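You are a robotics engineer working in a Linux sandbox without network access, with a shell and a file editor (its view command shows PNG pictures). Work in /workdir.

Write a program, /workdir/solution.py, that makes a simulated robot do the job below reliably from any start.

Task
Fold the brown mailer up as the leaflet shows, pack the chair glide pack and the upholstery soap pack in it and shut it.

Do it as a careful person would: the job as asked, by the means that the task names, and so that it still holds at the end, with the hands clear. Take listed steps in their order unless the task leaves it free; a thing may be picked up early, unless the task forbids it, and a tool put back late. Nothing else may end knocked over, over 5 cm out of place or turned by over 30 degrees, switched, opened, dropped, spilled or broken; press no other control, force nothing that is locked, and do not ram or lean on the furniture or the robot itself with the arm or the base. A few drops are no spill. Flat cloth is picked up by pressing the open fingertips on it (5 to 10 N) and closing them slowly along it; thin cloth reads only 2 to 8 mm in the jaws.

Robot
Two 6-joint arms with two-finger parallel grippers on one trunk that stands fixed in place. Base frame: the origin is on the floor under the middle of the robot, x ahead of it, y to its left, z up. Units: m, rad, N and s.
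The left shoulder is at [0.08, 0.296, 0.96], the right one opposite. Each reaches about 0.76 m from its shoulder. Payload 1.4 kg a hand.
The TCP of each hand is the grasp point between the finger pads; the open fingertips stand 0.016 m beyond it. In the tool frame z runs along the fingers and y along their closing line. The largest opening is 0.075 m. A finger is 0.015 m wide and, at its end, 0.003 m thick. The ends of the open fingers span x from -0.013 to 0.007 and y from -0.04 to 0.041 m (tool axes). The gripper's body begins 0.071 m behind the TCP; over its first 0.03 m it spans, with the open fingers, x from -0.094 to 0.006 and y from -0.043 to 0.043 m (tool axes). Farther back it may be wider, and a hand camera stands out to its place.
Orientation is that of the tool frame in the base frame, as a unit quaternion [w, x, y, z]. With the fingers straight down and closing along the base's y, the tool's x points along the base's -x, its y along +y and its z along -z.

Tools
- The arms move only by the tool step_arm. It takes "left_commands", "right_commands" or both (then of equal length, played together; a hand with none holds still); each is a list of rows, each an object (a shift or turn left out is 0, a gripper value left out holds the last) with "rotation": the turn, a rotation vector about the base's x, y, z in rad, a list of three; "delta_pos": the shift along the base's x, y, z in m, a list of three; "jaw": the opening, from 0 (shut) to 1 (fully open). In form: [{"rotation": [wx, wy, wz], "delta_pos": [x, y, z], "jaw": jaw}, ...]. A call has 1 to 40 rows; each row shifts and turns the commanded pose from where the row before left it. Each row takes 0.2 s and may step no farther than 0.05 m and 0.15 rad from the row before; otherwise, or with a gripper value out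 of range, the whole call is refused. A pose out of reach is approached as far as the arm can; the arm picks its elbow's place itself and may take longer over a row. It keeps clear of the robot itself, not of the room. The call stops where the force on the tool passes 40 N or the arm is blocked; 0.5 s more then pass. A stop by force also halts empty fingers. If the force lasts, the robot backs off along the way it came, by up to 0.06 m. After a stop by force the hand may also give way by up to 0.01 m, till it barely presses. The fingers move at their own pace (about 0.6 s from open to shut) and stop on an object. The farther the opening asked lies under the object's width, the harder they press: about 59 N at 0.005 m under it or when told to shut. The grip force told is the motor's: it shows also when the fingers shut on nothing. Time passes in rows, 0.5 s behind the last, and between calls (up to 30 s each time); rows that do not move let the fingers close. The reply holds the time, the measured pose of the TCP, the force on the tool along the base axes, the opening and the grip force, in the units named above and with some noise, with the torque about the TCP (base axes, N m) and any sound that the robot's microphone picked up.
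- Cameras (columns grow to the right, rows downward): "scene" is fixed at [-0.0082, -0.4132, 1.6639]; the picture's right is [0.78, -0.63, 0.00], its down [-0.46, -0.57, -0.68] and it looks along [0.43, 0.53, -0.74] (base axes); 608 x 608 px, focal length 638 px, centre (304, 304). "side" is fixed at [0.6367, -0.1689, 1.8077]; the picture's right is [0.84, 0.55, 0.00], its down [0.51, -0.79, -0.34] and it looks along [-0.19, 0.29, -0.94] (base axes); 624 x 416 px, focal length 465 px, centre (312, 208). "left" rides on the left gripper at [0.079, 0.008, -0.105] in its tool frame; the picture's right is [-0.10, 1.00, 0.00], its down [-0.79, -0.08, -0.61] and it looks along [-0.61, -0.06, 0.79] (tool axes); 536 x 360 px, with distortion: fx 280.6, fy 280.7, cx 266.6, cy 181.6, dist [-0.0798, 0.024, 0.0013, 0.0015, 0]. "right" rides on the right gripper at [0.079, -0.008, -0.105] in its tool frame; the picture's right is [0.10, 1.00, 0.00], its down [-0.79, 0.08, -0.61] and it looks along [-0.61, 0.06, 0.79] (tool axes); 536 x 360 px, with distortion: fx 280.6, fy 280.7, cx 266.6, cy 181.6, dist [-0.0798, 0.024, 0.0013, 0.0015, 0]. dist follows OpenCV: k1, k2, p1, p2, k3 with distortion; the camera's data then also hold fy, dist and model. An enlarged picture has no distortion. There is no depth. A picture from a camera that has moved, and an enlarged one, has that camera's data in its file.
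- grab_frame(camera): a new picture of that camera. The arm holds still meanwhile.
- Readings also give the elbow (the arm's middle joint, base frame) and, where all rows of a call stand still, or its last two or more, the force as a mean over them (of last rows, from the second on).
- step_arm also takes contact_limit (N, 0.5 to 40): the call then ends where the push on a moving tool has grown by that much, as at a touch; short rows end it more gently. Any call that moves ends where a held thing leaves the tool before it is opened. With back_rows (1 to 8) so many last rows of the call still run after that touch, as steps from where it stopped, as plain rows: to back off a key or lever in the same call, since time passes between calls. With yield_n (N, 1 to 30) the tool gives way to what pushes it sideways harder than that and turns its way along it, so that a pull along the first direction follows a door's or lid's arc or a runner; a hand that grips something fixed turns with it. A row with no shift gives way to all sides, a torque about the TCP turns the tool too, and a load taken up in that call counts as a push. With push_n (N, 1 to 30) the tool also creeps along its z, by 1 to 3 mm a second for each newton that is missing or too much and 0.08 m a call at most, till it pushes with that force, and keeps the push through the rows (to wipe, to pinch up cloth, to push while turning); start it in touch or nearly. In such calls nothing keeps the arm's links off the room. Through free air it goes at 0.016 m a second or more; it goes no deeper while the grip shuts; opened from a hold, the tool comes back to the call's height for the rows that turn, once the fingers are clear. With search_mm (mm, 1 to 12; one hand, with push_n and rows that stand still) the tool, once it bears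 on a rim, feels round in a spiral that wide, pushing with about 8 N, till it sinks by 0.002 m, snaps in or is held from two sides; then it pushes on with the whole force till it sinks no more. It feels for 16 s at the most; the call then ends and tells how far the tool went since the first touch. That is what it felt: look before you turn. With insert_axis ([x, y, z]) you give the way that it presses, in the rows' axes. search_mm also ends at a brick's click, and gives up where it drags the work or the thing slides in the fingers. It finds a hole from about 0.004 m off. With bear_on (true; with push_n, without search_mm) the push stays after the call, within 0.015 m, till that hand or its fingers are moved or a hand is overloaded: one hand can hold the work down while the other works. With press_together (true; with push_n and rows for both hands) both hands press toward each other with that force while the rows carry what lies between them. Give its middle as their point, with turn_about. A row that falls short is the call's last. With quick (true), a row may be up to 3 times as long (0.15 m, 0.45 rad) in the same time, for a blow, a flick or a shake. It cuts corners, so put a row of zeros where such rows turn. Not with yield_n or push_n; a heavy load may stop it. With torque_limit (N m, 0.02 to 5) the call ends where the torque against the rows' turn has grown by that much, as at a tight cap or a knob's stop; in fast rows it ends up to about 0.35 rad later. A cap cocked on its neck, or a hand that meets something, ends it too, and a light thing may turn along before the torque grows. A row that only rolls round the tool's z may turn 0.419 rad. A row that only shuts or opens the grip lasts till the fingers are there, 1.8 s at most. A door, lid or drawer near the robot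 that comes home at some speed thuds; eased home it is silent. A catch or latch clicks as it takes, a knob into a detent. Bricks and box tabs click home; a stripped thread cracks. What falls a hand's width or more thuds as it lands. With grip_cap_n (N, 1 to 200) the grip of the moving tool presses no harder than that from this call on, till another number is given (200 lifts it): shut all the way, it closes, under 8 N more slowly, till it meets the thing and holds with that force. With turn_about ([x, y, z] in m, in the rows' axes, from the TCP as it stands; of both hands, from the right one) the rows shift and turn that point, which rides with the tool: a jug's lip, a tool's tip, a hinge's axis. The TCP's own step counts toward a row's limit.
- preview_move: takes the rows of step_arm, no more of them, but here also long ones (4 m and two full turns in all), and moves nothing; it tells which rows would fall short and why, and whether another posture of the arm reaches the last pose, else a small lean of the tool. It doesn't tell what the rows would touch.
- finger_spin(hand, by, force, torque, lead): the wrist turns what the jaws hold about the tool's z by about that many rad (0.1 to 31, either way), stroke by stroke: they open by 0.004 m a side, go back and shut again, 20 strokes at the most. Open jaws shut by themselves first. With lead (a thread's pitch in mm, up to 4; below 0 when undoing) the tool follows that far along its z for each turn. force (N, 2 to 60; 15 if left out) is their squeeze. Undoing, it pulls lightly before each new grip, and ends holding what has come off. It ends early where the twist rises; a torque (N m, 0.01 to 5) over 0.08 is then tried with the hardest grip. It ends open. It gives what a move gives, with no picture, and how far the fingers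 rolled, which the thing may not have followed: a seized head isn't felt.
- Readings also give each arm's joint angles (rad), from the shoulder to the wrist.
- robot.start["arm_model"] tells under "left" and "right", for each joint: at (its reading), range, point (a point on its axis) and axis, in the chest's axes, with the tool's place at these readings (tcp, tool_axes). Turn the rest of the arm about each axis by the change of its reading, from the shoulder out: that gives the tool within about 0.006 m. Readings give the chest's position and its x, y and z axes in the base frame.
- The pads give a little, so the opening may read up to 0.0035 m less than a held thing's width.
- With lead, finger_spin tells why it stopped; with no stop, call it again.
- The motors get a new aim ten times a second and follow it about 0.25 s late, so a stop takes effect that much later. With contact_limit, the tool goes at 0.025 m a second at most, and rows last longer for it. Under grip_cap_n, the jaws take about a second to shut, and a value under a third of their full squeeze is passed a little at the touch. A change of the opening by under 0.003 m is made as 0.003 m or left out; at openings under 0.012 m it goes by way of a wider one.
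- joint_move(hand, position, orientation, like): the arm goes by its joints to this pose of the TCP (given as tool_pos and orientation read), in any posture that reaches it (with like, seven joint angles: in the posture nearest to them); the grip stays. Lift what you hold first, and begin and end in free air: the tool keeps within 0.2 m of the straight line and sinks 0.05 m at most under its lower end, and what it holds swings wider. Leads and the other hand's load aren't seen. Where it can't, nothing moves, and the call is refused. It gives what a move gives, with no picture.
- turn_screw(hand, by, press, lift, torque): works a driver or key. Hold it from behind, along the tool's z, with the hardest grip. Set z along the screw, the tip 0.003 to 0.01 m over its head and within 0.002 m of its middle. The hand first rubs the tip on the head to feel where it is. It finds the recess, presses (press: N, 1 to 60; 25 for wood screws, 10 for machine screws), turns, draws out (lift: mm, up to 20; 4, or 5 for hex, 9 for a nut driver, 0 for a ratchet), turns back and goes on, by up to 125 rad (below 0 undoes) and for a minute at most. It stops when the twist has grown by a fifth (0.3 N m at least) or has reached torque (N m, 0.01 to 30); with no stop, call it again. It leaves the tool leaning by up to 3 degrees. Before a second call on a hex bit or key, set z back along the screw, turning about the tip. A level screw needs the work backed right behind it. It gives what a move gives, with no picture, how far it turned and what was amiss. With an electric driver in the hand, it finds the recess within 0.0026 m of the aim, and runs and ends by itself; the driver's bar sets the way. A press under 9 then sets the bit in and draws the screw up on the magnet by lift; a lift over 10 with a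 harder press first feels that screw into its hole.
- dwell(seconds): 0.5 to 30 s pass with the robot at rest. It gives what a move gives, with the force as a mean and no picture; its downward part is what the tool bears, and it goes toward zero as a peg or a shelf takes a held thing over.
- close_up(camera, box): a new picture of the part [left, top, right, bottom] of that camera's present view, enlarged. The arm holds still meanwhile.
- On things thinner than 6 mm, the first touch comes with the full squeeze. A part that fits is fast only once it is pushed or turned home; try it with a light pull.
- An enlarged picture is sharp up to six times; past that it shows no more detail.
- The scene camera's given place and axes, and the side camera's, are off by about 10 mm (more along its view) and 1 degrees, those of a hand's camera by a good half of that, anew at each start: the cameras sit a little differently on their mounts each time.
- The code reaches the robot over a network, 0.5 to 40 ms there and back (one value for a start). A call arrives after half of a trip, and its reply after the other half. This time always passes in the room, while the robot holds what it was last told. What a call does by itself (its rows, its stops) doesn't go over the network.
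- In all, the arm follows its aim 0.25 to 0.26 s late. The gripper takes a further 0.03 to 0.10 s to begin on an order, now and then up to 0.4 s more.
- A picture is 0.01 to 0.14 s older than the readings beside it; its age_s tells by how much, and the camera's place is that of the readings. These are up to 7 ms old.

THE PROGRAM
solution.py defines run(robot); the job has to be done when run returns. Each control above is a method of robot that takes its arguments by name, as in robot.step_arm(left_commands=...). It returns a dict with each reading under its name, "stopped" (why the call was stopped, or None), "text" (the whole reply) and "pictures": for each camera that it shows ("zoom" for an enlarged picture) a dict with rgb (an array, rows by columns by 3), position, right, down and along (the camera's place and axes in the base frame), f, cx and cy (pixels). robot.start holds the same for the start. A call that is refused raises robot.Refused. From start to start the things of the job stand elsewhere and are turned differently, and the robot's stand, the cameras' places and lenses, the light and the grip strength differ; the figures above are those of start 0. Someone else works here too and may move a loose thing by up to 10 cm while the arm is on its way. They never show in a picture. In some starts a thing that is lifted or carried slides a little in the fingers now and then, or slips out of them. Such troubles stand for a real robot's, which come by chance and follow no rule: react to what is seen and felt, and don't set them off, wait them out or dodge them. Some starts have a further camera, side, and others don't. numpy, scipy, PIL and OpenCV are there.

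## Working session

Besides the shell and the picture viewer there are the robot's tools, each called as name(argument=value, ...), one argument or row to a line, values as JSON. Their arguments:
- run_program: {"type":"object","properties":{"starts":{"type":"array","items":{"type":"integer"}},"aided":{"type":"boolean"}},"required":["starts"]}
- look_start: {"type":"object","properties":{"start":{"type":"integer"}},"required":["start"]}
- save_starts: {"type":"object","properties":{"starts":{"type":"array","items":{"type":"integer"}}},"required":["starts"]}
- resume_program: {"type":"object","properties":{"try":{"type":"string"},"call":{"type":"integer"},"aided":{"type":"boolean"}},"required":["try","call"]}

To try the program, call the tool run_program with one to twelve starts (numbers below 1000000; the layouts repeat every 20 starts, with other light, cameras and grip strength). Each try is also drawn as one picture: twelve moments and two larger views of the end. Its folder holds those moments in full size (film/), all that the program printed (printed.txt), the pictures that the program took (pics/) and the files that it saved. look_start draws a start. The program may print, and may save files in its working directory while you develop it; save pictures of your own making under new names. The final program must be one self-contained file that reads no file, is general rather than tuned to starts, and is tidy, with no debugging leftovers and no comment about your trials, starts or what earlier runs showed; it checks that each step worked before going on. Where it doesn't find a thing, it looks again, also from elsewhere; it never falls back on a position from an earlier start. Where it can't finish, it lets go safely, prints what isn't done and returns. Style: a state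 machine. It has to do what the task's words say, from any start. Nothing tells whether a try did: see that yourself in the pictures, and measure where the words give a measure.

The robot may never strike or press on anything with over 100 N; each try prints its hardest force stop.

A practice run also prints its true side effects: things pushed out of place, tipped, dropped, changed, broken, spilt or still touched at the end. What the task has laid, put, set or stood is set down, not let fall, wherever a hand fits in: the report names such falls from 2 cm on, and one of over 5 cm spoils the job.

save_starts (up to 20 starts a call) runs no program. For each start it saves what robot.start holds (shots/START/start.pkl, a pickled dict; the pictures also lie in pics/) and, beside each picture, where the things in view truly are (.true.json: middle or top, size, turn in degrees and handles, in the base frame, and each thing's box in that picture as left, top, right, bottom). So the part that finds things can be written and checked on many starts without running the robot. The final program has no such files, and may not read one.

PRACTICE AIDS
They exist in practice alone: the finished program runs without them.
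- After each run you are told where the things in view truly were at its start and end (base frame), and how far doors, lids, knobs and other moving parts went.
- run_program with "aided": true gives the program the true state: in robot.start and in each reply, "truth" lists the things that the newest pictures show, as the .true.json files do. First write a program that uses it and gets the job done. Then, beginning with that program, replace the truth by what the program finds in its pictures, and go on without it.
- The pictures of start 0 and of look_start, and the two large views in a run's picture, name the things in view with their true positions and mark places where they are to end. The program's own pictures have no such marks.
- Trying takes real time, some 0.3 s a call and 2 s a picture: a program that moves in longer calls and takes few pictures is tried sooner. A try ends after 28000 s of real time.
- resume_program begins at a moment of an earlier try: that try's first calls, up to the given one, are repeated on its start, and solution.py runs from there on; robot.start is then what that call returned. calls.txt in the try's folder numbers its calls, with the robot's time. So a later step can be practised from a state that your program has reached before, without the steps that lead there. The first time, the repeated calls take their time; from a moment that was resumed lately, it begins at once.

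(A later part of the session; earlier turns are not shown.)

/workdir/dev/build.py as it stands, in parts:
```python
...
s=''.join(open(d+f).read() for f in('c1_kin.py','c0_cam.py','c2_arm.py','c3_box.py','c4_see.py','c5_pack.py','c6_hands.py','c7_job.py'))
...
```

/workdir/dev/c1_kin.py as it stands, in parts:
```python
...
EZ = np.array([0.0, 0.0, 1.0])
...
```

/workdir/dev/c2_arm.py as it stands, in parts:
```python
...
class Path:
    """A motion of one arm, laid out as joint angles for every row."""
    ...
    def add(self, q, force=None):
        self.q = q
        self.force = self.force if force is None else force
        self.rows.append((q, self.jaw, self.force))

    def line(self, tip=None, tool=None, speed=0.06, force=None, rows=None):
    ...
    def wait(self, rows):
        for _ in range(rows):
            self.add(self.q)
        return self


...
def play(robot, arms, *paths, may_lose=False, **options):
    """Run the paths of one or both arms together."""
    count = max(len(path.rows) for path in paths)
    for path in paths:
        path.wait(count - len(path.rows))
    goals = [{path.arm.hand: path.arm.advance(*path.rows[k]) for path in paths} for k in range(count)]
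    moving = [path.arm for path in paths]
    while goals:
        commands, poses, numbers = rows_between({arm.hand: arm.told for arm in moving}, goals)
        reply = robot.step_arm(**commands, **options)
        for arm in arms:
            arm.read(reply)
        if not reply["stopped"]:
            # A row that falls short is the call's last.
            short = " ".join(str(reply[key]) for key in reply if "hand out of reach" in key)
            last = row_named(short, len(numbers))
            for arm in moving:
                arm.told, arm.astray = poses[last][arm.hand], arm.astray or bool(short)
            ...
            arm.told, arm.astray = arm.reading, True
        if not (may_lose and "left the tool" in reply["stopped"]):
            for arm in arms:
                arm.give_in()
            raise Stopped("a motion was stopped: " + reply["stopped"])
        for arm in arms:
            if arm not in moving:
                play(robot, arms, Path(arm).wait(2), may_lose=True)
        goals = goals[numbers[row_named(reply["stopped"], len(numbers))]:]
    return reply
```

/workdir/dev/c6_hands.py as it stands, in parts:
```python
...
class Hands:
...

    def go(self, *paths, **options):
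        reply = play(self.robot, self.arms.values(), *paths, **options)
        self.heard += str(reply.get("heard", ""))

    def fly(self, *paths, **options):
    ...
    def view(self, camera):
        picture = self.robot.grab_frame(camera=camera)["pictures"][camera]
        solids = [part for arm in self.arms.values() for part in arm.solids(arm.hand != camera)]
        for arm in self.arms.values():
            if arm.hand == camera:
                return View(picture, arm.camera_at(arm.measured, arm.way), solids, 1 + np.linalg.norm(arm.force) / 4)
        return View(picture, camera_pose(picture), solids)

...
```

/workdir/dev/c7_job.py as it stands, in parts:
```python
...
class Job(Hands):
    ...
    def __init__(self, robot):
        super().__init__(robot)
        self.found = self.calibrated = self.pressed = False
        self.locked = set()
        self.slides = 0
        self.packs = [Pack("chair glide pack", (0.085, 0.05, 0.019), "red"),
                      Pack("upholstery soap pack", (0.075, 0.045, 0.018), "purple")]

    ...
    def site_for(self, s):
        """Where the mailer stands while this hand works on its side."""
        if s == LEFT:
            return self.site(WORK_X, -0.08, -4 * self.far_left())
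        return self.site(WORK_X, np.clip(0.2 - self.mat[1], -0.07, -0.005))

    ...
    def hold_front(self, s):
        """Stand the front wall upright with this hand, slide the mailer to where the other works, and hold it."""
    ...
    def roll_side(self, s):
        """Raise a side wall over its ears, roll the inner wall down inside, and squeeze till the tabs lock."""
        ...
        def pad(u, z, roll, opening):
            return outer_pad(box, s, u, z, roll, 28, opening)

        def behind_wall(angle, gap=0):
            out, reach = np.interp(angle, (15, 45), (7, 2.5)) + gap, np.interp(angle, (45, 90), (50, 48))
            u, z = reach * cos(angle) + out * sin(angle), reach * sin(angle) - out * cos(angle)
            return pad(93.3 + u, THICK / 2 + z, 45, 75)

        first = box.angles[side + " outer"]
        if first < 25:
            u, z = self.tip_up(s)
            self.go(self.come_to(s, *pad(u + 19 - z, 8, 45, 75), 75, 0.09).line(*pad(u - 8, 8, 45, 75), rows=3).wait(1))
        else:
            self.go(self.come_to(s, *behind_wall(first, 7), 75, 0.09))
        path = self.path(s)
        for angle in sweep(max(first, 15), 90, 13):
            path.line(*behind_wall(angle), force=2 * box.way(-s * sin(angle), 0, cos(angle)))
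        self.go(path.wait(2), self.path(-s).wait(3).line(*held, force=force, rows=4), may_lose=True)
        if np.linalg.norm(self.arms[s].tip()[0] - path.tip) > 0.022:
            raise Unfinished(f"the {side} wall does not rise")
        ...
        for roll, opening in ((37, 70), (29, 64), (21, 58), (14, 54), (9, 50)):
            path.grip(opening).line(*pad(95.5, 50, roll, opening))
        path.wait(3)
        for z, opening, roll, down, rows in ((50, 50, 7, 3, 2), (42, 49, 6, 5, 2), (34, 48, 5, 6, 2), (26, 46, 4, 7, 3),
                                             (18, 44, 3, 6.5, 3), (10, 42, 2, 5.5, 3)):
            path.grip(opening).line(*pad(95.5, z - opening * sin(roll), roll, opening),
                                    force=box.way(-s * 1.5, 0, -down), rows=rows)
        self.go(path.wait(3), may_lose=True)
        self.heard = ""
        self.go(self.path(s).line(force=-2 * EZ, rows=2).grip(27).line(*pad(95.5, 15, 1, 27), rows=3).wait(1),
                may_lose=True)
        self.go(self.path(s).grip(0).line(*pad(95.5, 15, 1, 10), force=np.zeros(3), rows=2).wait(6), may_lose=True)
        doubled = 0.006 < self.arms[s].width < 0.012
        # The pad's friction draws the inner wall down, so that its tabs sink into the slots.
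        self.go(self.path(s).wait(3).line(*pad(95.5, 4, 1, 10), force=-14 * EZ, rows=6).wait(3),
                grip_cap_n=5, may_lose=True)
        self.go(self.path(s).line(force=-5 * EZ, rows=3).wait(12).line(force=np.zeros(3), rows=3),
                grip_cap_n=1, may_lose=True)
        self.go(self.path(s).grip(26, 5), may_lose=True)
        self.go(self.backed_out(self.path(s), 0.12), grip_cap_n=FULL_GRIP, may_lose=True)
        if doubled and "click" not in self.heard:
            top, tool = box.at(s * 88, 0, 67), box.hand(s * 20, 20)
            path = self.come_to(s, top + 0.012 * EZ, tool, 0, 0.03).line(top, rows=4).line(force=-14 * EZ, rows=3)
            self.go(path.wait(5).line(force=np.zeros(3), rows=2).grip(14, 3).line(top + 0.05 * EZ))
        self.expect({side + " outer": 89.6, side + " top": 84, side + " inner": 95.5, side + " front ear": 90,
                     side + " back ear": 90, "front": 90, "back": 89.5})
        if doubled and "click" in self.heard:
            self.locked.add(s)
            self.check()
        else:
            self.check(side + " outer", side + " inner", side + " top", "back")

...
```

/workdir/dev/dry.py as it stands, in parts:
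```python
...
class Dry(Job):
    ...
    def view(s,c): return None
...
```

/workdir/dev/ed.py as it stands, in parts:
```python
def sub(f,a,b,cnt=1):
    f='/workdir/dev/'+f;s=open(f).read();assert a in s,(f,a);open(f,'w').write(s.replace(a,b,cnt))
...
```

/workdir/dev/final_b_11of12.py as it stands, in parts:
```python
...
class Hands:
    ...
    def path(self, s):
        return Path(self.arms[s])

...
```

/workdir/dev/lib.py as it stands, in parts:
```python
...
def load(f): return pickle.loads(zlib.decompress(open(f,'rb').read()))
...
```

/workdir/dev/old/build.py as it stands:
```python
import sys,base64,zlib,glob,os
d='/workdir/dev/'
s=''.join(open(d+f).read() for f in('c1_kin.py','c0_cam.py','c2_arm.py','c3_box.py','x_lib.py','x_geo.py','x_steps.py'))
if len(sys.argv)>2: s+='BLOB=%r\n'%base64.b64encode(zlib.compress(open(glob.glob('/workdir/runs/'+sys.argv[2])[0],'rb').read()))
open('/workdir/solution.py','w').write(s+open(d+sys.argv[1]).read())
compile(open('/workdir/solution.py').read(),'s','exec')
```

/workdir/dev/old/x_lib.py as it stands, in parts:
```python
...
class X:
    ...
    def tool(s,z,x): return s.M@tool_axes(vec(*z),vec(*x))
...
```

resume_program(
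  try="runs/132_start138",
  call=171,
)

```text
start 138: the program ran to its end; ended at 588 s after 1 calls; force stops 0; side effects: mailer front is still touched; mailer left inner is still touched; picture: runs/134_start138/film.png
truly, at the start (base frame, m): brown mailer middle [0.347, 0.141, 0.741], turned -60.0 degrees; chair glide pack middle [0.639, -0.157, 0.749], turned -97.0 degrees; brown mailer inside top [0.35, 0.143, 0.743], turned -60.0 degrees; upholstery soap pack middle [0.511, -0.151, 0.749], turned 91.0 degrees; brown mailer left outer wall middle [0.284, 0.249, 0.741], turned to -0.0 degrees (shut 90.0, open 0.0); brown mailer back wall middle [0.423, 0.185, 0.741], turned to -0.0 degrees (shut 90.0, open 0.0); brown mailer left back ear middle [0.364, 0.284, 0.741], turned to 0.0 degrees (shut 90.0, open 0.0); brown mailer left wall top middle [0.266, 0.279, 0.741], turned to 0.0 degrees (shut 90.0, open 0.0); brown mailer front wall middle [0.271, 0.097, 0.741], turned to 0.0 degrees (shut 90.0, open 0.0); brown mailer left front ear middle [0.214, 0.197, 0.741], turned to -0.0 degrees (shut 90.0, open 0.0); brown mailer left inner wall middle [0.249, 0.309, 0.741], turned to 0.0 degrees (shut 90.0, open 0.0); brown mailer lid middle [0.498, 0.228, 0.741], turned to -0.0 degrees (shut 90.0, open 0.0); brown mailer left lid wing middle [0.445, 0.32, 0.741], turned to 0.0 degrees (shut 90.0, open 0.0); brown mailer right back ear middle [0.479, 0.085, 0.741], turned to 0.0 degrees (shut 90.0, open 0.0); brown mailer right outer wall middle [0.409, 0.033, 0.741], turned to -0.0 degrees (shut 90.0, open 0.0); brown mailer right front ear middle [0.329, -0.002, 0.741], turned to -0.0 degrees (shut 90.0, open 0.0)
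truly, at the end (base frame, m): brown mailer middle [0.43, 0.069, 0.741], turned -90.0 degrees; chair glide pack middle [0.639, -0.157, 0.749], turned -97.0 degrees; brown mailer inside top [0.434, 0.069, 0.743], turned -90.0 degrees; upholstery soap pack middle [0.511, -0.151, 0.749], turned 91.0 degrees; brown mailer left front ear middle [0.398, 0.159, 0.772], turned to 89.5 degrees (shut 90.0, open 0.0); brown mailer left inner wall middle [0.43, 0.147, 0.775], turned to 71.2 degrees (shut 90.0, open 0.0); brown mailer left outer wall middle [0.43, 0.163, 0.773], turned to 89.1 degrees (shut 90.0, open 0.0); brown mailer left wall top middle [0.43, 0.16, 0.804], turned to 92.0 degrees (shut 90.0, open 0.0); brown mailer left back ear middle [0.464, 0.159, 0.774], turned to 89.4 degrees (shut 90.0, open 0.0); brown mailer right front ear middle [0.373, -0.046, 0.772], turned to 1.0 degrees (shut 90.0, open 0.0); brown mailer front wall middle [0.373, 0.069, 0.773], turned to 89.8 degrees (shut 90.0, open 0.0); brown mailer right outer wall middle [0.43, -0.056, 0.742], turned to 0.8 degrees (shut 90.0, open 0.0); brown mailer back wall middle [0.489, 0.069, 0.773], turned to 84.4 degrees (shut 90.0, open 0.0); brown mailer right wall top middle [0.43, -0.09, 0.745], turned to 43.7 degrees (shut 90.0, open 0.0); brown mailer left lid wing middle [0.497, 0.174, 0.859], turned to 0.1 degrees (shut 90.0, open 0.0); brown mailer right back ear middle [0.49, -0.046, 0.771], turned to -1.0 degrees (shut 90.0, open 0.0)
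truly, parts that move: brown mailer left outer wall turns from 90 (shut) to 0 (open) degrees: -0 at the start, -0 to 89.1 on the way, 89.1 at the end; brown mailer back wall turns from 90 (shut) to 0 (open) degrees: -0 at the start, -0 to 84.4 on the way, 84.4 at the end; brown mailer left back ear turns from 90 (shut) to 0 (open) degrees: 0 at the start, 0 to 89.4 on the way, 89.4 at the end; brown mailer left wall top turns from 90 (shut) to 0 (open) degrees: 0 at the start, 0 to 92 on the way, 92 at the end; brown mailer front wall turns from 90 (shut) to 0 (open) degrees: 0 at the start, 0 to 89.8 on the way, 89.8 at the end; brown mailer left front ear turns from 90 (shut) to 0 (open) degrees: -0 at the start, -0 to 89.5 on the way, 89.5 at the end; brown mailer left inner wall turns from 90 (shut) to 0 (open) degrees: 0 at the start, 0 to 71.5 on the way, 71.2 at the end; brown mailer lid turns from 90 (shut) to 0 (open) degrees: -0 at the start, -0 to -0 on the way, -0 at the end
{'stopped': None, 'time_s': 587.0, 'left_tool_pos': [0.414, 0.1556, 0.7623], 'left_wrist_force': [1.9, -2.9, -2.3], 'left_gripper_width': 0.0266, 'left_finger_force': 1.7, 'right_tool_pos': [0.3693, 0.0124, 0.7871], 'right_wrist_force': [-3.7, -7.0, 12.2], 'right_gripper_width': 0.0022, 'right_finger_force': 55.5}
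{'stopped': None, 'time_s': 588.0, 'left_tool_pos': [0.414, 0.1558, 0.7623], 'left_wrist_force': [2.4, -5.0, -3.0], 'left_mean force': [2.3, -4.2, -2.72], 'left_gripper_width': 0.0266, 'left_finger_force': 0.9, 'right_tool_pos': [0.3693, 0.0124, 0.7871], 'right_wrist_force': [-3.6, -6.2, 12.1], 'right_mean force': [-3.6, -6.29, 12.27], 'right_gripper_width': 0.0022, 'right_finger_force': 55.4}
```

resume_program(
  try="runs/132_start138",
  call=172,
)

```text
start 138: the program ran to its end; ended at 589 s after 1 calls; force stops 1, the hardest at 40 N; side effects: mailer front is still touched; mailer left side is still touched; mailer left inner is still touched; picture: runs/135_start138/film.png
truly, at the start (base frame, m): brown mailer middle [0.347, 0.141, 0.741], turned -60.0 degrees; chair glide pack middle [0.639, -0.157, 0.749], turned -97.0 degrees; brown mailer inside top [0.35, 0.143, 0.743], turned -60.0 degrees; upholstery soap pack middle [0.511, -0.151, 0.749], turned 91.0 degrees; brown mailer left outer wall middle [0.284, 0.249, 0.741], turned to -0.0 degrees (shut 90.0, open 0.0); brown mailer back wall middle [0.423, 0.185, 0.741], turned to -0.0 degrees (shut 90.0, open 0.0); brown mailer left back ear middle [0.364, 0.284, 0.741], turned to 0.0 degrees (shut 90.0, open 0.0); brown mailer left wall top middle [0.266, 0.279, 0.741], turned to 0.0 degrees (shut 90.0, open 0.0); brown mailer front wall middle [0.271, 0.097, 0.741], turned to 0.0 degrees (shut 90.0, open 0.0); brown mailer left front ear middle [0.214, 0.197, 0.741], turned to -0.0 degrees (shut 90.0, open 0.0); brown mailer left inner wall middle [0.249, 0.309, 0.741], turned to 0.0 degrees (shut 90.0, open 0.0); brown mailer lid middle [0.498, 0.228, 0.741], turned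 to -0.0 degrees (shut 90.0, open 0.0); brown mailer left lid wing middle [0.445, 0.32, 0.741], turned to 0.0 degrees (shut 90.0, open 0.0); brown mailer right back ear middle [0.479, 0.085, 0.741], turned to 0.0 degrees (shut 90.0, open 0.0); brown mailer right outer wall middle [0.409, 0.033, 0.741], turned to -0.0 degrees (shut 90.0, open 0.0); brown mailer right front ear middle [0.329, -0.002, 0.741], turned to -0.0 degrees (shut 90.0, open 0.0)
truly, at the end (base frame, m): brown mailer middle [0.431, 0.071, 0.742], turned -90.0 degrees; chair glide pack middle [0.639, -0.157, 0.749], turned -97.0 degrees; brown mailer inside top [0.435, 0.071, 0.743], turned -90.0 degrees; upholstery soap pack middle [0.511, -0.151, 0.749], turned 91.0 degrees; brown mailer left front ear middle [0.399, 0.161, 0.772], turned to 89.5 degrees (shut 90.0, open 0.0); brown mailer left outer wall middle [0.431, 0.165, 0.773], turned to 89.9 degrees (shut 90.0, open 0.0); brown mailer left inner wall middle [0.431, 0.158, 0.776], turned to 107.0 degrees (shut 90.0, open 0.0); brown mailer left wall top middle [0.431, 0.162, 0.806], turned to 73.3 degrees (shut 90.0, open 0.0); brown mailer left back ear middle [0.466, 0.162, 0.774], turned to 89.5 degrees (shut 90.0, open 0.0); brown mailer right front ear middle [0.375, -0.044, 0.772], turned to 1.0 degrees (shut 90.0, open 0.0); brown mailer front wall middle [0.374, 0.071, 0.773], turned to 88.5 degrees (shut 90.0, open 0.0); brown mailer right outer wall middle [0.432, -0.054, 0.742], turned to 0.6 degrees (shut 90.0, open 0.0); brown mailer back wall middle [0.491, 0.072, 0.773], turned to 83.4 degrees (shut 90.0, open 0.0); brown mailer right wall top middle [0.432, -0.087, 0.745], turned to 43.7 degrees (shut 90.0, open 0.0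); brown mailer left lid wing middle [0.5, 0.177, 0.859], turned to 0.1 degrees (shut 90.0, open 0.0); brown mailer right back ear middle [0.492, -0.043, 0.771], turned to -1.0 degrees (shut 90.0, open 0.0)
truly, parts that move: brown mailer left outer wall turns from 90 (shut) to 0 (open) degrees: -0 at the start, -0 to 89.9 on the way, 89.9 at the end; brown mailer back wall turns from 90 (shut) to 0 (open) degrees: -0 at the start, -0 to 84.3 on the way, 83.4 at the end; brown mailer left back ear turns from 90 (shut) to 0 (open) degrees: 0 at the start, 0 to 89.5 on the way, 89.5 at the end; brown mailer left wall top turns from 90 (shut) to 0 (open) degrees: 0 at the start, 0 to 92 on the way, 73.3 at the end; brown mailer front wall turns from 90 (shut) to 0 (open) degrees: 0 at the start, 0 to 89.8 on the way, 88.5 at the end; brown mailer left front ear turns from 90 (shut) to 0 (open) degrees: -0 at the start, -0 to 89.5 on the way, 89.5 at the end; brown mailer left inner wall turns from 90 (shut) to 0 (open) degrees: 0 at the start, 0 to 107 on the way, 107 at the end; brown mailer lid turns from 90 (shut) to 0 (open) degrees: -0 at the start, -0 to -0 on the way, -0 at the end
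{'stopped': 'stopped in row 2 (right hand): the force on the tool passed its limit at 40 N (the readings are from after the stop); the commanded pose is now the measured one', 'time_s': 587.8, 'left_tool_pos': [0.4146, 0.1641, 0.7631], 'left_wrist_force': [-0.9, 1.0, 1.3], 'left_gripper_width': 0.0084, 'left_finger_force': 59.7, 'right_tool_pos': [0.3723, 0.0147, 0.7895], 'right_wrist_force': [0.1, -0.3, 0.4], 'right_gripper_width': 0.0022, 'right_finger_force': 55.8}
{'stopped': None, 'time_s': 588.8, 'left_tool_pos': [0.4146, 0.164, 0.7631], 'left_wrist_force': [-0.1, -1.2, 0.1], 'left_mean force': [-0.28, -0.33, 0.47], 'left_gripper_width': 0.0084, 'left_finger_force': 58.9, 'right_tool_pos': [0.3726, 0.0147, 0.7897], 'right_wrist_force': [0.3, 0.1, 0.5], 'right_mean force': [0.27, 0.0, 0.69], 'right_gripper_width': 0.0022, 'right_finger_force': 55.6}
```

```bash
cd /workdir/dev; cat ed.py; grep -n "play(" *.py | grep -v "^final\|^solution\|^old" | head -20; grep -h "heard" ../runs/131_start*/log.txt | sed 's/[0-9.]\+/N/g' | sort | uniq -c; python3 - <<'E'
import pickle,glob,sys
sys.path.insert(0,'.')
from lib import *
for run in ('131_start117','131_start130'):
    last=None
    for f in sorted(glob.glob(f'/workdir/runs/{run}/*.state'),key=lambda f:int(f.split('/')[-1][:-6])):
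        d=pickle.load(open(f,'rb')); t=d['T'].get('white tray')
        cur=t and (tuple(t['centre']),t['yaw'])
        if cur!=last: print(run,f.split('/')[-1],d['state'],cur,d['fresh'].get('white tray'),d['mat'])
        last=cur
E
```

```text
def sub(f,a,b,cnt=1):
    f='/workdir/dev/'+f;s=open(f).read();assert a in s,(f,a);open(f,'w').write(s.replace(a,b,cnt))
def between(f,a,b,new):
    f='/workdir/dev/'+f;s=open(f).read();i=s.index(a);j=s.index(b,i+1) if b else len(s);open(f,'w').write(s[:i]+new+s[j:])
c2_arm.py:271:def play(robot, arms, *paths, may_lose=False, **options):
c2_arm.py:300:                play(robot, arms, Path(arm).wait(2), may_lose=True)
c6_hands.py:70:        reply = play(self.robot, self.arms.values(), *paths, **options)
     24   heard click, click
131_start117 17.state lay it ready ((0.335, -0.085, 0.752), -90.0) 17 [0.434 0.298 0.741]
131_start117 273.state pack the upholstery soap pack ((0.339, -0.081, 0.752), -90.0) 255 [0.434 0.302 0.739]
131_start130 17.state lay it ready ((0.385, -0.085, 0.752), -90.0) 17 [0.482 0.294 0.742]
131_start130 245.state pack the chair glide pack ((0.387, -0.072, 0.752), -89.0) 232 [0.482 0.298 0.742]
```

```bash
cd /workdir/dev; sed -n 140,215p c6_hands.py; sed -n 500,575p c7_job.py; cat dr.sh
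```

```text
            if arm.hand == camera:
                return View(picture, arm.camera_at(arm.measured, arm.way), solids, 1 + np.linalg.norm(arm.force) / 4)
        return View(picture, camera_pose(picture), solids)

    def look(self, moved=(), fixed=()):
        """See where the mailer stands and how it is bent; moved: the creases that may have changed much."""
        self.rest(*(s for s in self.arms if s not in self.holding))
        views = [self.view(NAME[s]) for s in self.arms]
        self.box = self.measure(views, moved, fixed)

    def measure(self, views, moved, fixed):
        box = fit_mailer(self.box, views, moved, fixed)
        if box is None:
            raise Unfinished("the mailer was not seen where it should be")
        return box

    def standby(self, s):
        """The pose in which a hand is out of the other's way and overlooks the table."""
        return vec(0.3, 0.46 if s == LEFT else -0.27, 0.97), rot_z(s * 0.8) @ rot_y(-0.3) @ DOWN

    def stand_by(self, swivel=0.0):
        poses = {s: self.standby(s) for s in self.arms}
        self.fly(*(self.path(s).travel(tip, rot_z(s * swivel) @ tool).grip(0) for s, (tip, tool) in poses.items()))

    def viewpoints(self, s, count):
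        """Poses that show the flat blank to a hand's camera and differ as much as they can."""
        arm, random, found = self.arms[s], np.random.default_rng(count), []

        def shows_outline(axes, place):
            x, y, z = ((self.box.centre + OUTLINE @ self.box.axes.T / 1000 - place) @ axes).T
            seen = OUTLINE[(np.abs(x) < 0.85 * z) & (y > -0.55 * z) & (y < np.minimum(np.abs(x) - 0.2 * z, 0.2 * z))]
            return len(seen) > 140 and np.linalg.eigvalsh(np.cov(seen[:, :2].T))[0] > 55 ** 2

        for _ in range(20000):
            lean, heading = random.uniform(0, 0.85), random.uniform(-np.pi, np.pi)
            tool = turn(lean * vec(np.cos(heading), np.sin(heading), 0)) @ rot_z(random.uniform(-2.2, 2.7)) @ DOWN
            eye, gaze = tool @ vec(0.08, 0, -0.12), tool @ vec(-0.3, 0, 0.95)
            target = self.box.at(random.uniform(-70, 70), random.uniform(-20, 100), 0)
            tip = target + gaze * (random.uniform(0.06, 0.15) + eye[2]) / min(gaze[2], -0.1) - eye
            spots = np.array([tip, tip + eye, tip - tool @ (WRIST_TO_TCP + TIP)])
            clear = (spots[:, 0].min() > 0.235 and spots[1, 2] > target[2] + 0.1 and gaze[2] < -0.6
                     and np.all(spots[:, :2].max(0) < self.box.centre[:2] + (0.17, 0.16)))
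            q = inverse(arm.hand, tip - tool @ TIP, tool) if clear else None
            if joint_margin(q) > 0.15 and shows_outline(tool @ arm.mount[0], tip + eye):
                found.append((q, tip, tool))
                if len(found) == 15 * count:
                    break
        if not found:
            raise Unfinished(f"the {NAME[s]} hand cannot look at the mailer")
        joints = np.array([pose[0] for pose in found]) * (1, 1, 1, 1, 1, 0.6)
        chosen = [np.abs(joints - joints.mean(0)).sum(1).argmin()]
        while len(chosen) < count:
            chosen.append(np.min([np.linalg.norm(joints - joints[k], axis=1) for k in chosen], 0).argmax())
        tour = [chosen.pop(0)]
        while chosen:
            tour.append(chosen.pop(np.abs(joints[chosen] - joints[tour[-1]]).max(1).argmin()))
        return [found[k][1:] for k in tour]

    def sight_blank(self, count):
        """Calibrate both arms on the flat blank, with that many views each, and find it and the mat."""
        sightings, views = [], []
        for s, arm in self.arms.items():
            for tip, tool in self.viewpoints(s, count):
                self.fly(self.path(s).grip(0).travel(tip, tool).wait(2))
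                view = self.view(arm.hand)
                seen = blank_in_view(self.box, view)
                if seen is not None:
                    view.axes, view.place = seen.axes.T @ view.axes, seen.local(view.place) / 1000
                    sightings.append((s, arm.measured, arm.way, gravity_torques(arm.hand, arm.measured),
                                      view.axes, view.place))
                    views.append(view)
                    self.box = calibrate(self.arms, sightings, self.box)
            self.fly(self.path(s).travel(*self.standby(s)))
            if sum(sighting[0] == s for sighting in sightings) < 0.6 * count:
                raise Unfinished(f"the {arm.hand} hand's camera did not see the blank")
        for view in views:
            self.fly(self.path(RIGHT).grip(75).travel(tip, tool).wait(1))
            if pack.locate([self.view("right")], height, outside):
                return
        self.rest(RIGHT)
        if not pack.locate([self.view(camera) for camera in ("left", "scene")], height, outside):
            raise Unfinished(f"the {pack.name} was not found")

    def grasp_for(self, pack, least_room):
        """The pose in which the hand best takes a pack by its long sides and its lean along the pack, or None."""
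        best = np.inf, None
        leans = (32, 27, 36, 22, 39, 42, 45, 47)
        for lean, across, half_turn in product(leans, (0, 4, -4, 8, -8, 12, -12), (0, np.pi)):
            tool = pack.axes @ rot_z(half_turn) @ rot_x(rad(across)) @ rot_y(-rad(lean)) @ DOWN
            tip = pack.centre + EZ * (0.033 * sin(abs(across)) - 0.0025) + 0.005 * tool[:, 2] * (1, 1, 0)
            places = tip, tip + 0.05 * EZ, overlooking(tip, tool)[0]
            room = min(room_at(self.arms[RIGHT], place, tool) for place in places)
            camera = self.box.local(tip + tool @ vec(0.09, 0, -0.13))
            cost = abs(lean - 32) + 2 * max(0, lean - 35) + 1.5 * abs(across) + 330 * max(0, 0.036 - room)
            if room > least_room and cost < best[0] and np.any(np.abs(camera[:2]) > (175, 100)):
                best = cost, (tip, tool, lean)
        return best[1]

    def turn_pack(self, pack):
        """Push the nearer end of a pack round, so that it points more toward the right shoulder."""
        arm = self.arms[RIGHT]
        home = (arm_root(arm.hand) - pack.centre) * (1, 1, 0)
        along, across = (axis * np.sign(axis @ home) for axis in pack.axes.T[:2])
        first = pack.centre + 0.36 * pack.size[0] * along - (pack.size[1] / 2 + 0.012) * across - 0.001 * EZ
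        pivot = pack.centre - 0.04 * along
        way = [pivot + turn(rad(angle) * np.cross(along, across)) @ (first - pivot) for angle in range(0, 36, 7)]
        tool = easiest(arm, [leaning_home(arm, first, lean) for lean in (20, 26, 32, 38, 44)],
                       lambda tool: [(first - 0.012 * across + height * EZ, tool) for height in (0, 0.05)])
        self.fly(self.path(RIGHT).grip(0).travel(first - 0.012 * across + 0.05 * EZ, tool))
        path = self.path(RIGHT).line(first - 0.012 * across, speed=0.05)
        for point in way:
            path.line(point, speed=0.03)
        self.go(path.wait(2).line(way[-2]).line(path.tip + 0.06 * EZ))

    def draw_pack(self, pack):
        """Draw a pack that lies too far away toward the right shoulder, with the shut fingers on its nearest corner."""
        arm = self.arms[RIGHT]
        home = (arm_root(arm.hand) - pack.centre) * (1, 1, 0)
        first = pack.centre + pack.axes @ (np.sign(home @ pack.axes) * (pack.size / 2 - 0.015)) + pack.size[2] / 2 * EZ
        tool = easiest(arm, [leaning_home(arm, first, lean) @ rot_z(rad(spin))
                             for lean in (24, 30, 36, 42, 48) for spin in (90, -90)],
                       lambda tool: [(first + height * EZ, tool) for height in (0, 0.04)])
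        way = unit(home) * (np.linalg.norm(home) - COMFORTABLE_REACH)
        self.fly(self.path(RIGHT).grip(0).travel(first + 0.04 * EZ + 0.02 * unit(home), tool))
        path = self.path(RIGHT).line(first + 0.012 * EZ).line(first, speed=0.02).line(force=-4 * EZ, rows=3).wait(1)
        path.line(force=2 * unit(home) - 4 * EZ, rows=1).line(first + way, speed=0.03).wait(2)
        self.go(path.line(force=np.zeros(3), rows=2).line(path.tip + 0.06 * EZ))

    def sight_pack(self, pack, grasp):
        """Look at a pack from nearby, if it can be grasped from just short of that; tell whether it was as expected."""
        arm, expected = self.arms[RIGHT], pack.centre
        away = (expected - arm_root(arm.hand)) * (1, 1, 0)
        near = expected - max(0.08, np.linalg.norm(away) - 0.56) * unit(away) + 0.11 * EZ
        pose = overlooking(*grasp[:2]) if grasp else (near, leaning_home(arm, near, 28))
        self.fly(self.path(RIGHT).grip(75).travel(*pose))
        if not pack.locate([self.view("right")], self.box.centre[2],
                           lambda point: np.linalg.norm(point - expected) < 0.15):
            self.find_pack(pack)
            return False
        return np.linalg.norm(pack.centre - expected) < 0.012

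    def pick(self, pack):
        """Take a pack up, after bringing it within reach if need be; give the lean of the hand that holds it."""
        arm = self.arms[RIGHT]
        self.find_pack(pack)
        for _ in range(12):
            away = (pack.centre - arm_root(arm.hand)) * (1, 1, 0)
            least_room = 0.025 if abs(pack.axes[:, 0] @ unit(away)) < 0.8 else 0.004
            planned = self.grasp_for(pack, least_room)
            if not self.sight_pack(pack, planned):
                continue
            grasp = self.grasp_for(pack, 0.004 if planned else least_room)
#!/bin/bash
# dr.sh first last layouts...
export OMP_NUM_THREADS=1; cd /workdir/dev; a=$1; b=$2; shift 2; L=("$@"); h=$(( (${#L[@]}+1)/2 ))
python3 dry.py $a $b ${L[@]:0:$h} > /tmp/d1.txt 2>&1 & python3 dry.py $a $b ${L[@]:$h} > /tmp/d2.txt 2>&1; wait; cat /tmp/d1.txt /tmp/d2.txt | grep -v "^Trace\|^Unfin"
```

```bash
cd /workdir/dev; python3 - <<'E'
from ed import *
sub('c2_arm.py','def play(robot, arms, *paths, may_lose=False, **options):','def play(step_arm, arms, *paths, may_lose=False, **options):')
sub('c2_arm.py','reply = robot.step_arm(**commands, **options)','reply = step_arm(**commands, **options)')
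sub('c2_arm.py','play(robot, arms, Path(arm).wait(2), may_lose=True)','play(step_arm, arms, Path(arm).wait(2), may_lose=True)')
sub('c2_arm.py','''len(numbers))]:]
    return reply
''','''len(numbers))]:]
''')
sub('c6_hands.py','''    def go(self, *paths, **options):
        reply = play(self.robot, self.arms.values(), *paths, **options)
        self.heard += str(reply.get("heard", ""))
''','''    def use(self, tool, **arguments):
        """Use one of the robot's tools, and note what its microphone picked up meanwhile."""
        reply = tool(**arguments)
        self.heard += str(reply.get("heard", ""))
        return reply

    def go(self, *paths, **options):
        play(partial(self.use, self.robot.step_arm), self.arms.values(), *paths, **options)
''')
sub('c6_hands.py','self.robot.grab_frame(camera=camera)["pictures"][camera]','self.use(self.robot.grab_frame, camera=camera)["pictures"][camera]')
sub('c7_job.py','''        first = box.angles[side + " outer"]
        if first < 25:''','''        first = box.angles[side + " outer"]
        if first < 80:
            self.heard, self.squeezes = "", 0
        if first < 25:''')
sub('c7_job.py','''        self.heard = ""
        self.go(self.path(s).line(force=-2 * EZ''','''        self.go(self.path(s).line(force=-2 * EZ''')
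sub('c7_job.py','''        if doubled and "click" in self.heard:
            self.locked.add(s)''','''        # The tabs click only once; a wall that has stayed up through several squeezes has been locked all along.
        self.squeezes += doubled
        if doubled and ("click" in self.heard or self.squeezes >= 3):
            self.locked.add(s)''')
sub('c7_job.py','        self.slides = 0\n        self.packs','        self.slides = self.squeezes = 0\n        self.packs')
E
grep -n "partial" c_head.py c1_kin.py c0_cam.py | head -3; grep -n "reply" c7_job.py c6_hands.py dry.py| head
python3 - <<'E'
import pickle,glob,sys
sys.path.insert(0,'.')
from lib import *
for run in ('131_start117','131_start130'):
    for f in sorted(glob.glob(f'/workdir/runs/{run}/*.state'),key=lambda f:int(f.split('/')[-1][:-6]))[8:21]:
        d=pickle.load(open(f,'rb')); t=d['T'].get('white tray')
        print(run,f.split('/')[-1],d['state'],t['centre'],d['fresh'].get('white tray'),np.round(d['box']['centre'],3))
E
```

```text
c1_kin.py:2:from functools import partial
c6_hands.py:71:        reply = tool(**arguments)
c6_hands.py:72:        self.heard += str(reply.get("heard", ""))
c6_hands.py:73:        return reply
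131_start117 136.state fold the left back ear [0.335, -0.085, 0.752] 132 [0.422 0.219 0.739]
131_start117 148.state fold the left front ear [0.335, -0.085, 0.752] 132 [0.423 0.219 0.739]
131_start117 162.state fold the left flap [0.335, -0.085, 0.752] 132 [0.431 0.228 0.739]
131_start117 170.state stand the back wall up for the left wall [0.335, -0.085, 0.752] 132 [0.431 0.228 0.739]
131_start117 177.state lock the left wall [0.335, -0.085, 0.752] 132 [0.432 0.227 0.739]
131_start117 194.state fold the right back ear [0.335, -0.085, 0.752] 132 [0.434 0.224 0.739]
131_start117 213.state fold the right front ear [0.335, -0.085, 0.752] 132 [0.428 0.23  0.739]
131_start117 221.state fold the right flap [0.335, -0.085, 0.752] 132 [0.429 0.231 0.739]
131_start117 229.state lock the right wall [0.335, -0.085, 0.752] 222 [0.428 0.231 0.739]
131_start117 246.state pack the chair glide pack [0.335, -0.085, 0.752] 222 [0.431 0.234 0.739]
131_start117 273.state pack the upholstery soap pack [0.339, -0.081, 0.752] 255 [0.408 0.191 0.739]
131_start117 291.state fold the left wing [0.339, -0.081, 0.752] 280 [0.407 0.191 0.739]
131_start117 305.state fold the tuck flap [0.339, -0.081, 0.752] 280 [0.43  0.215 0.739]
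131_start130 136.state fold the left back ear [0.385, -0.085, 0.752] 132 [0.43  0.212 0.742]
131_start130 148.state fold the left front ear [0.385, -0.085, 0.752] 132 [0.429 0.211 0.742]
131_start130 162.state fold the left flap [0.385, -0.085, 0.752] 132 [0.437 0.22  0.742]
131_start130 170.state stand the back wall up for the left wall [0.385, -0.085, 0.752] 132 [0.437 0.22  0.742]
131_start130 177.state lock the left wall [0.385, -0.085, 0.752] 132 [0.44  0.218 0.742]
131_start130 194.state fold the right back ear [0.385, -0.085, 0.752] 132 [0.437 0.212 0.742]
131_start130 214.state fold the right front ear [0.385, -0.085, 0.752] 132 [0.428 0.226 0.742]
131_start130 222.state fold the right flap [0.385, -0.085, 0.752] 132 [0.428 0.226 0.742]
131_start130 230.state lock the right wall [0.385, -0.085, 0.752] 223 [0.428 0.227 0.742]
131_start130 245.state pack the chair glide pack [0.387, -0.072, 0.752] 232 [0.429 0.231 0.742]
131_start130 270.state pack the upholstery soap pack [0.387, -0.072, 0.752] 259 [0.409 0.187 0.742]
131_start130 294.state fold the left wing [0.387, -0.072, 0.752] 283 [0.409 0.187 0.742]
131_start130 308.state fold the tuck flap [0.387, -0.072, 0.752] 283 [0.429 0.205 0.742]
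```

```bash
cd /workdir/dev; cat dry.py; cat build.py | head -40; time ./dr.sh 14 19 10 17
```

```text
import sys,pickle,os,traceback,numpy as np
exec(compile(open('/workdir/solution.py').read(),'solution.py','exec'));DRY=True
src=open('/workdir/dev/old/x_geo.py').read();FING=FINGER;exec(src[:src.index('def panel_dist')].replace("_box(.06,.1,.024,-.095,-.135)","_box(.063,.097,.018,-.092,-.128)"))
LAY=pickle.load(open('/workdir/dev/layouts.pkl','rb'))
for k,m in zip(range(20,24),((.382,.294),(.52,.294),(.534,.098),(.534,.22))):
    l=LAY[0];d=vec(*m,.74)-l['mat'];LAY[k]=dict(C=l['C']+d,yaw=l['yaw'],mat=l['mat']+d,packs={n:dict(p,centre=p['centre']+d*[.3,1,0]) for n,p in l['packs'].items()}) if isinstance(LAY,dict) else None
def panel_dist(box,P,name):
    A,t=box.frame(name);Q=(P-t)@A*1e3;a=PANELS[name][3];Q=Q[np.abs(Q[:,2])<30]
    if not len(Q): return 99
    d=np.roll(a,-1,0)-a;w=Q[:,None,:2]-a;s=np.clip((w*d).sum(2)/(d*d).sum(1),0,1);e=np.linalg.norm(w-s[...,None]*d,axis=2).min(1)
    cr=((a[:,1]>Q[:,None,1])!=((a+d)[:,1]>Q[:,None,1]))&(w[...,0]<d[:,0]*w[...,1]/(d[:,1]+1e-12));e[cr.sum(1)%2==1]=0
    return np.hypot(e,np.maximum(np.abs(Q[:,2]-1.5)-1.5,0)).min()
def hand_pts2(arm,q,jaw):
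    f,b,k,sh=hand_pts(arm,q,jaw);pts,ax,P,T=chain(arm.hand,q);w=pts[4];a=ax[4]*SIDE[arm.hand];up=unit(pts[3]-w);c=np.cross(a,up)
    M=np.array([w+a*d+r*(np.cos(x)*up*(1.6 if np.cos(x)>0 else 1)+np.sin(x)*c) for d,r in((.03,.03),(.045,.03),(.06,.03),(.075,.03),(.09,.03),(.09,.015)) for x in np.linspace(0,6.3,16)])
    return f,np.vstack([b,M+arm.pose_at(q)[0]-P]),k,sh
def clearance(job,st,moving,free):
    H={h:hand_pts2(job.arms[h],*st[h]) for h in st};o={};D=job.true_mat-[.534,.146,.74]
    l,r=H[LEFT],H[RIGHT];A=np.vstack(l[:2])[::2];B=np.vstack(r[:2])[::2];tb=cKDTree(B);q=lambda t,P:t.query(P,distance_upper_bound=.11)[0].min()
    o['hands']=1e3*min(q(tb,A),q(cKDTree(r[1]),l[1])-.015,q(tb,l[2])-.04,q(cKDTree(r[2]),A)-.04,q(cKDTree(r[2]),l[2])-.08)
    for s in moving:
        f,b,k,shaft=H[s];h=NAME[s][0];P=np.vstack([f,b]);qq=st[s][0]
        o[h+':table']=1e3*(b[:,2].min()-.74);
        o[h+':plate']=1e3*np.hypot(np.maximum(P[:,0]-.17,0),np.maximum(np.abs(P[:,2]-.87)-.02,0)).min()
        cyl=lambda P:np.hypot(np.maximum(np.linalg.norm((P-D)[:,:2]-[.55,.455],axis=1)-np.where(P[:,2]<.83,.034,.022),0),np.maximum(P[:,2]-.923,0)).min()
        o[h+':roller']=1e3*cyl(P);o[h+':armroller']=1e3*(cyl(k)-.04);Q=P-D
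        o[h+':tray']=1e3*np.linalg.norm(np.maximum(np.abs(Q-[.435,-.235,.752])-[.108,.108,.013],0),axis=1).min()+8
        Z=Q[(Q[:,1]>-.05)&(Q[:,2]<1.02)];o[h+':leaflet']=1e3*(((Z-[.75,0,.74])@[-.87,0,.5]).min(initial=1))
        for p in job.packs:
            t=job.lay['packs'][p.name]
            if not p.packed and not job.state.startswith('pack'): o[h+':pack']=min(o.get(h+':pack',99),8+1e3*np.linalg.norm(np.maximum(np.abs((P-t['centre'])@rot_z(rad(t['yaw'])))-p.size/2,0),axis=1).min())
        if job.holding.get(LEFT)=='flap' and s==RIGHT:
            for bk in range(40,160,15):
                for n in('left wing','lid','left back ear'): o['l~'+n]=min(o.get('l~'+n,99),panel_dist(job.box.bent({'back':bk}),np.vstack(H[LEFT][:2]),n) if abs(st[LEFT][0]-job.arms[LEFT].q).max()==0 and job.flat_now() else 99)
        if free and job.box is not None and job.holding.get(LEFT)!='flap':
            for n in PANELS: o[h+'~'+n]=panel_dist(job.box,P,n)+6
    return o
import inspect
BAD={}
_jn=Arm.joints_near
def jn(a,tip,tool):
    fr=sys._getframe(1)
    try: q=_jn(a,tip,tool);m=np.degrees(np.linalg.norm(turn_of(a.pose_at(q)[1]@tool.T)))
    except Unfinished: q=a.q;m=99
    if m>.5:
        while fr.f_code.co_name in('line','swing','travel','swivel','come_to','backed_out','pinch','tilt','<genexpr>','follow'): fr=fr.f_back
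        k=f'[{job.i}]{fr.f_code.co_name[:6]}:{fr.f_lineno}:{a.hand[0]}';BAD[k]=max(BAD.get(k,0),m)
    return q
Arm.joints_near=jn
ERR=pickle.load(open('/workdir/dev/errs.pkl','rb'))
class Mock:
    class Refused(Exception): pass
    def __init__(s,n): s.start=pickle.load(open(f'/workdir/shots/{n%20}/start.pkl','rb'));s.t=0
    def __getattr__(s,n):
        def f(**k):
            s.t+=.5+.2*len(k.get('left_commands',k.get('right_commands',[])))+k.get('seconds',0);r={'stopped':None,'heard':'click'}
            for a in s.job.arms.values():
                q=a.q;h=a.hand;r[h+'_joint angles']=[q[0],q[1],0,*q[2:]];r[h+'_gripper_width']=max(a.jaw*.075,s.job.w);r[h+'_tool_pos']=[0,0,0];r[h+'_orientation']=[1,0,0,0]
            return r
        return f
class Dry(Job):
    w=.002;free=False
    def enter(s,state,i):
        if i>=LAST: raise Halt
        s.state=state.name;s.i=i;s.w=.002
    def find(s):
        s.found=True
        s.fly(*(s.path(h).grip(0).travel(*s.standby(h)) for h in s.arms));s.box=Mailer(s.lay['C'],rot_z(rad(s.lay['yaw'])));s.mat=s.true_mat;s.sight_blank(3)
    def sight_blank(s,n):
        for h in s.arms:
            for p in s.viewpoints(h,n): s.fly(s.path(h).travel(*p))
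            s.fly(s.path(h).travel(*s.standby(h)))
    def flat_now(s): return s.box.local(s.arms[LEFT].tip(planned=True)[0])[2]<38
    def view(s,c): return None
    def lies_inside(s,p,u,roll): s.fly(s.path(RIGHT).line(s.box.at(u,-6,105),s.box.hand(roll,31)).grip(75,2));p.centre=s.box.at(u,0,12);p.yaw=s.box.yaw+HALF_PI;return True
    def turn_pack(s,p):
        print('turn',p.name);super().turn_pack(p);t=s.lay['packs'][p.name];h=arm_root('right')-p.centre;off=np.degrees(wrap(2*(np.arctan2(h[1],h[0])-rad(t['yaw'])))/2);t['yaw']+=np.sign(off)*30
    def raise_flap(s,h):
        super().raise_flap(h);s.expect({NAME[h]+' top':float(os.environ.get('FLAP',55))})
    def measure(s,v,moved,fixed): return s.box.bent({'back':66}) if 'left back ear' in moved else s.box
    def pinch(s,h,*a): s.w=.008 if a[4]=='side wall' else .002;super().pinch(h,*a)
    def pick(s,p):
        t=s.lay['packs'][p.name];s.w=p.size[1]
        def loc(*a): p.centre,p.yaw=vec(*t['centre']),rad(t['yaw']);return True
        p.locate=loc;p.fit=1;l=super().pick(p);s.W.setdefault(s.i,{})['lean']=-l if l>36 else 99;return l
    def fly(s,*p,**k): s.free=True;super().fly(*p,**k);s.free=False
    def go(s,*paths,**k):
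        st={h:(a.q,a.jaw) for h,a in s.arms.items()};n=max(len(p.rows) for p in paths);side={a:h for h,a in s.arms.items()};W=s.W.setdefault(s.i,{})
        for j in list(range(1,n,3))+[n-1] if s.i>=FIRST else():
            for p in paths:
                if p.rows: st[side[p.arm]]=p.rows[min(j,len(p.rows)-1)][:2]
            for key,v in clearance(s,st,[side[p.arm] for p in paths],s.free).items(): W[key]=min(W.get(key,1e9),v)
        super().go(*paths,**k)
    def recover(s): traceback.print_exc(limit=-3);raise Halt
FIRST,LAST=int(sys.argv[1]),int(sys.argv[2])
for n in map(int,sys.argv[3:]):
    e,n=divmod(n,100);m=Mock(n);job=Dry(m);m.job=job;job.lay=LAY[n]
    for h,a in job.arms.items(): a.errors=ERR[(e*7+n)%len(ERR)][h] if e else a.errors
    job.W={};job.true_mat=job.lay['mat']
    try: work(job,make_states(job))
    except Halt: pass
    print(e,n,job.true_mat[:2],round(m.t),'s',' '.join(f'[{i}] '+' '.join(f'{k}={v:.0f}' for k,v in W.items() if v<(25 if 'roller' in k else 12)) for i,W in job.W.items() if any(v<(25 if 'roller' in k else 12) for k,v in W.items())),'|',' '.join(f'{k}={v:.0f}' for k,v in BAD.items()),flush=True);BAD.clear()
import sys,base64,zlib,glob,os
"build.py final | build.py [state=glob] [CHEAT=1] [STOP=n] [LOUD=a,b] [RECOVER=1]"
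d='/workdir/dev/'
s=''.join(open(d+f).read() for f in('c1_kin.py','c0_cam.py','c2_arm.py','c3_box.py','c4_see.py','c5_pack.py','c6_hands.py','c7_job.py'))
if sys.argv[1:]==['final']: s=open(d+'c_head.py').read()+s.replace('        job.enter(state, index)\n','').replace(': {tip} {q}','').replace('self.fit, self.packed = 0.0, False','self.packed = False').replace('self.fit','fit').replace('states, index=0):','states):').replace('    names = [state.name for state in states]','    names, index = [state.name for state in states], 0')+open(d+'c8_run.py').read()
else:
    o=dict(a.split('=') for a in sys.argv[1:]);s+=open(d+'d_dev.py').read()
    blob=base64.b64encode(zlib.compress(open(glob.glob('/workdir/runs/'+o['state'])[0],'rb').read())) if 'state' in o else None
    s+=f"DRY=False;CHEAT={o.get('CHEAT',0)};STOP={o.get('STOP',99)};RECOVER={o.get('RECOVER',0)};LOUD={[w for w in o.get('LOUD','').split(',') if w]}\nBLOB={blob!r}\n"
if 'X' in locals().get('o',{}): s+=open(d+o['X']).read()
open('/workdir/solution.py','w').write(s);compile(s,'s','exec')
  File "/workdir/dev/dry.py", line 3, in <module>
    src=open('/workdir/dev/old/x_geo.py').read();FING=FINGER;exec(src[:src.index('def panel_dist')].replace("_box(.06,.1,.024,-.095,-.135)","_box(.063,.097,.018,-.092,-.128)"))
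                                                      ^^^^^^
NameError: name 'FINGER' is not defined
  File "/workdir/dev/dry.py", line 3, in <module>
    src=open('/workdir/dev/old/x_geo.py').read();FING=FINGER;exec(src[:src.index('def panel_dist')].replace("_box(.06,.1,.024,-.095,-.135)","_box(.063,.097,.018,-.092,-.128)"))
                                                      ^^^^^^
NameError: name 'FINGER' is not defined
real	0m0.283s
user	0m0.416s
sys	0m0.063s
```

```bash
cd /workdir/dev; python3 build.py; python3 -c "
import pickle;L=pickle.load(open('layouts.pkl','rb'));print({k:tuple(v['mat'][:2].round(3).tolist()) for k,v in L.items()})"; FLAP=44 ./dr.sh 14 19 10 17 110 117; sed -i 's/np.clip(0.2 - self.mat\[1\], -0.07, -0.005)/np.clip(0.2 - self.mat[1], -0.058, -0.005)/' c7_job.py; python3 build.py; echo; FLAP=44 ./dr.sh 14 19 10 17 110 117;  sed -i 's/np.clip(0.2 - self.mat\[1\], -0.058, -0.005)/np.clip(0.2 - self.mat[1], -0.07, -0.005)/' c7_job.py
```

```text
{0: (0.434, 0.246), 1: (0.482, 0.246), 2: (0.382, 0.194), 3: (0.382, 0.098), 4: (0.386, 0.25), 5: (0.382, 0.194), 6: (0.382, 0.246), 7: (0.534, 0.15), 8: (0.386, 0.146), 9: (0.534, 0.146), 10: (0.486, 0.294), 11: (0.482, 0.194), 12: (0.386, 0.194), 13: (0.434, 0.198), 14: (0.382, 0.242), 15: (0.434, 0.25), 16: (0.382, 0.15), 17: (0.434, 0.294), 18: (0.434, 0.146), 19: (0.386, 0.198)}
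0 10 [0.486 0.294] 653 s  | 
0 17 [0.434 0.294] 646 s  | 
1 10 [0.486 0.294] 652 s  | 
1 17 [0.434 0.294] 648 s  | 

0 10 [0.486 0.294] 653 s  | 
0 17 [0.434 0.294] 646 s  | 
1 10 [0.486 0.294] 652 s  | 
1 17 [0.434 0.294] 648 s  | 
```

```bash
cd /workdir/dev; sed "s/v<(25 if 'roller' in k else 12)/v<(40 if 'tray' in k else 12)/g" dry.py > dry2.py; python3 build.py; (FLAP=44 python3 dry2.py 14 20 10 & FLAP=44 python3 dry2.py 14 20 17; wait); grep -E "look|\[1[4-9]\]" ../runs/131_start130/log.txt | sed -n '/\[14\]/,/\[19\]/p'
```

```text
0 17 [0.434 0.294] 646 s  | 
0 10 [0.486 0.294] 653 s  | 
[14] fold the right back ear call 194 t614
  look40 514/590 moved(1,-4)y-0.5 rt=51 ri=1 | err(0,-0)y0.6 
  look41 288/324 moved(2,3)y1.0 rt=58 ri=-6 | err(0,-1)y0.9 rt:52 ri:3
  look42 297/336 moved(-0,0)y-0.1 rbe=104 rw=1 | err(1,-1)y0.9 rw:-0 rt:51 ri:3
[15] fold the right front ear call 214 t679
  look43 297/340 moved(-0,0)y-0.4 rfe=105 rt=66 ri=-14 | err(1,-0)y0.5 rfe:102 rt:51 ri:3
[16] fold the right flap call 222 t713
  look44 287/319 moved(-0,0)y-0.2 rt=128 ri=-30 | err(0,-0)y0.3 rt:94 ri:4
[18] lock the right wall call 230 t746
  look45 213/262 moved(-5,1)y1.3  | err(-0,-1)y0.6 
[19] pack the chair glide pack call 245 t787
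```

```bash
cd /workdir/dev; python3 - <<'E'
from ed import *
sub('dry.py',"    def view(s,c): return None\n","    def view(s,c): return None\n    def roll_side(s,h): s.hold_front(-h);s.w=.008;super().roll_side(h)\n")
E
sed "s/v<(25 if 'roller' in k else 12)/v<(40 if 'tray' in k else 12)/g" dry.py > dry2.py; r(){ python3 build.py; (FLAP=48 python3 dry2.py 14 19 10 110 & FLAP=48 python3 dry2.py 14 19 17 117; wait); }; export OMP_NUM_THREADS=1; r;  sed -i 's/np.clip(0.2 - self.mat\[1\], -0.07, -0.005)/np.clip(0.2 - self.mat[1], -0.058, -0.005)/' c7_job.py; echo; r;  sed -i 's/np.clip(0.2 - self.mat\[1\], -0.058, -0.005)/np.clip(0.2 - self.mat[1], -0.07, -0.005)/' c7_job.py
```

```text
0 10 [0.486 0.294] 667 s [16] r:tray=8 [18] r:tray=14 | 
0 17 [0.434 0.294] 660 s [16] r:tray=8 [18] r:tray=14 | 
1 10 [0.486 0.294] 666 s [16] r:tray=8 [18] r:tray=14 | 
1 17 [0.434 0.294] 662 s [16] r:tray=8 [18] r:tray=14 | 

0 17 [0.434 0.294] 662 s [16] r:tray=8 [18] r:tray=18 | 
0 10 [0.486 0.294] 668 s [16] r:tray=8 [18] r:tray=18 | 
1 17 [0.434 0.294] 663 s [16] r:tray=8 [18] r:tray=18 | 
1 10 [0.486 0.294] 668 s [16] r:tray=8 [18] r:tray=18 | 
```

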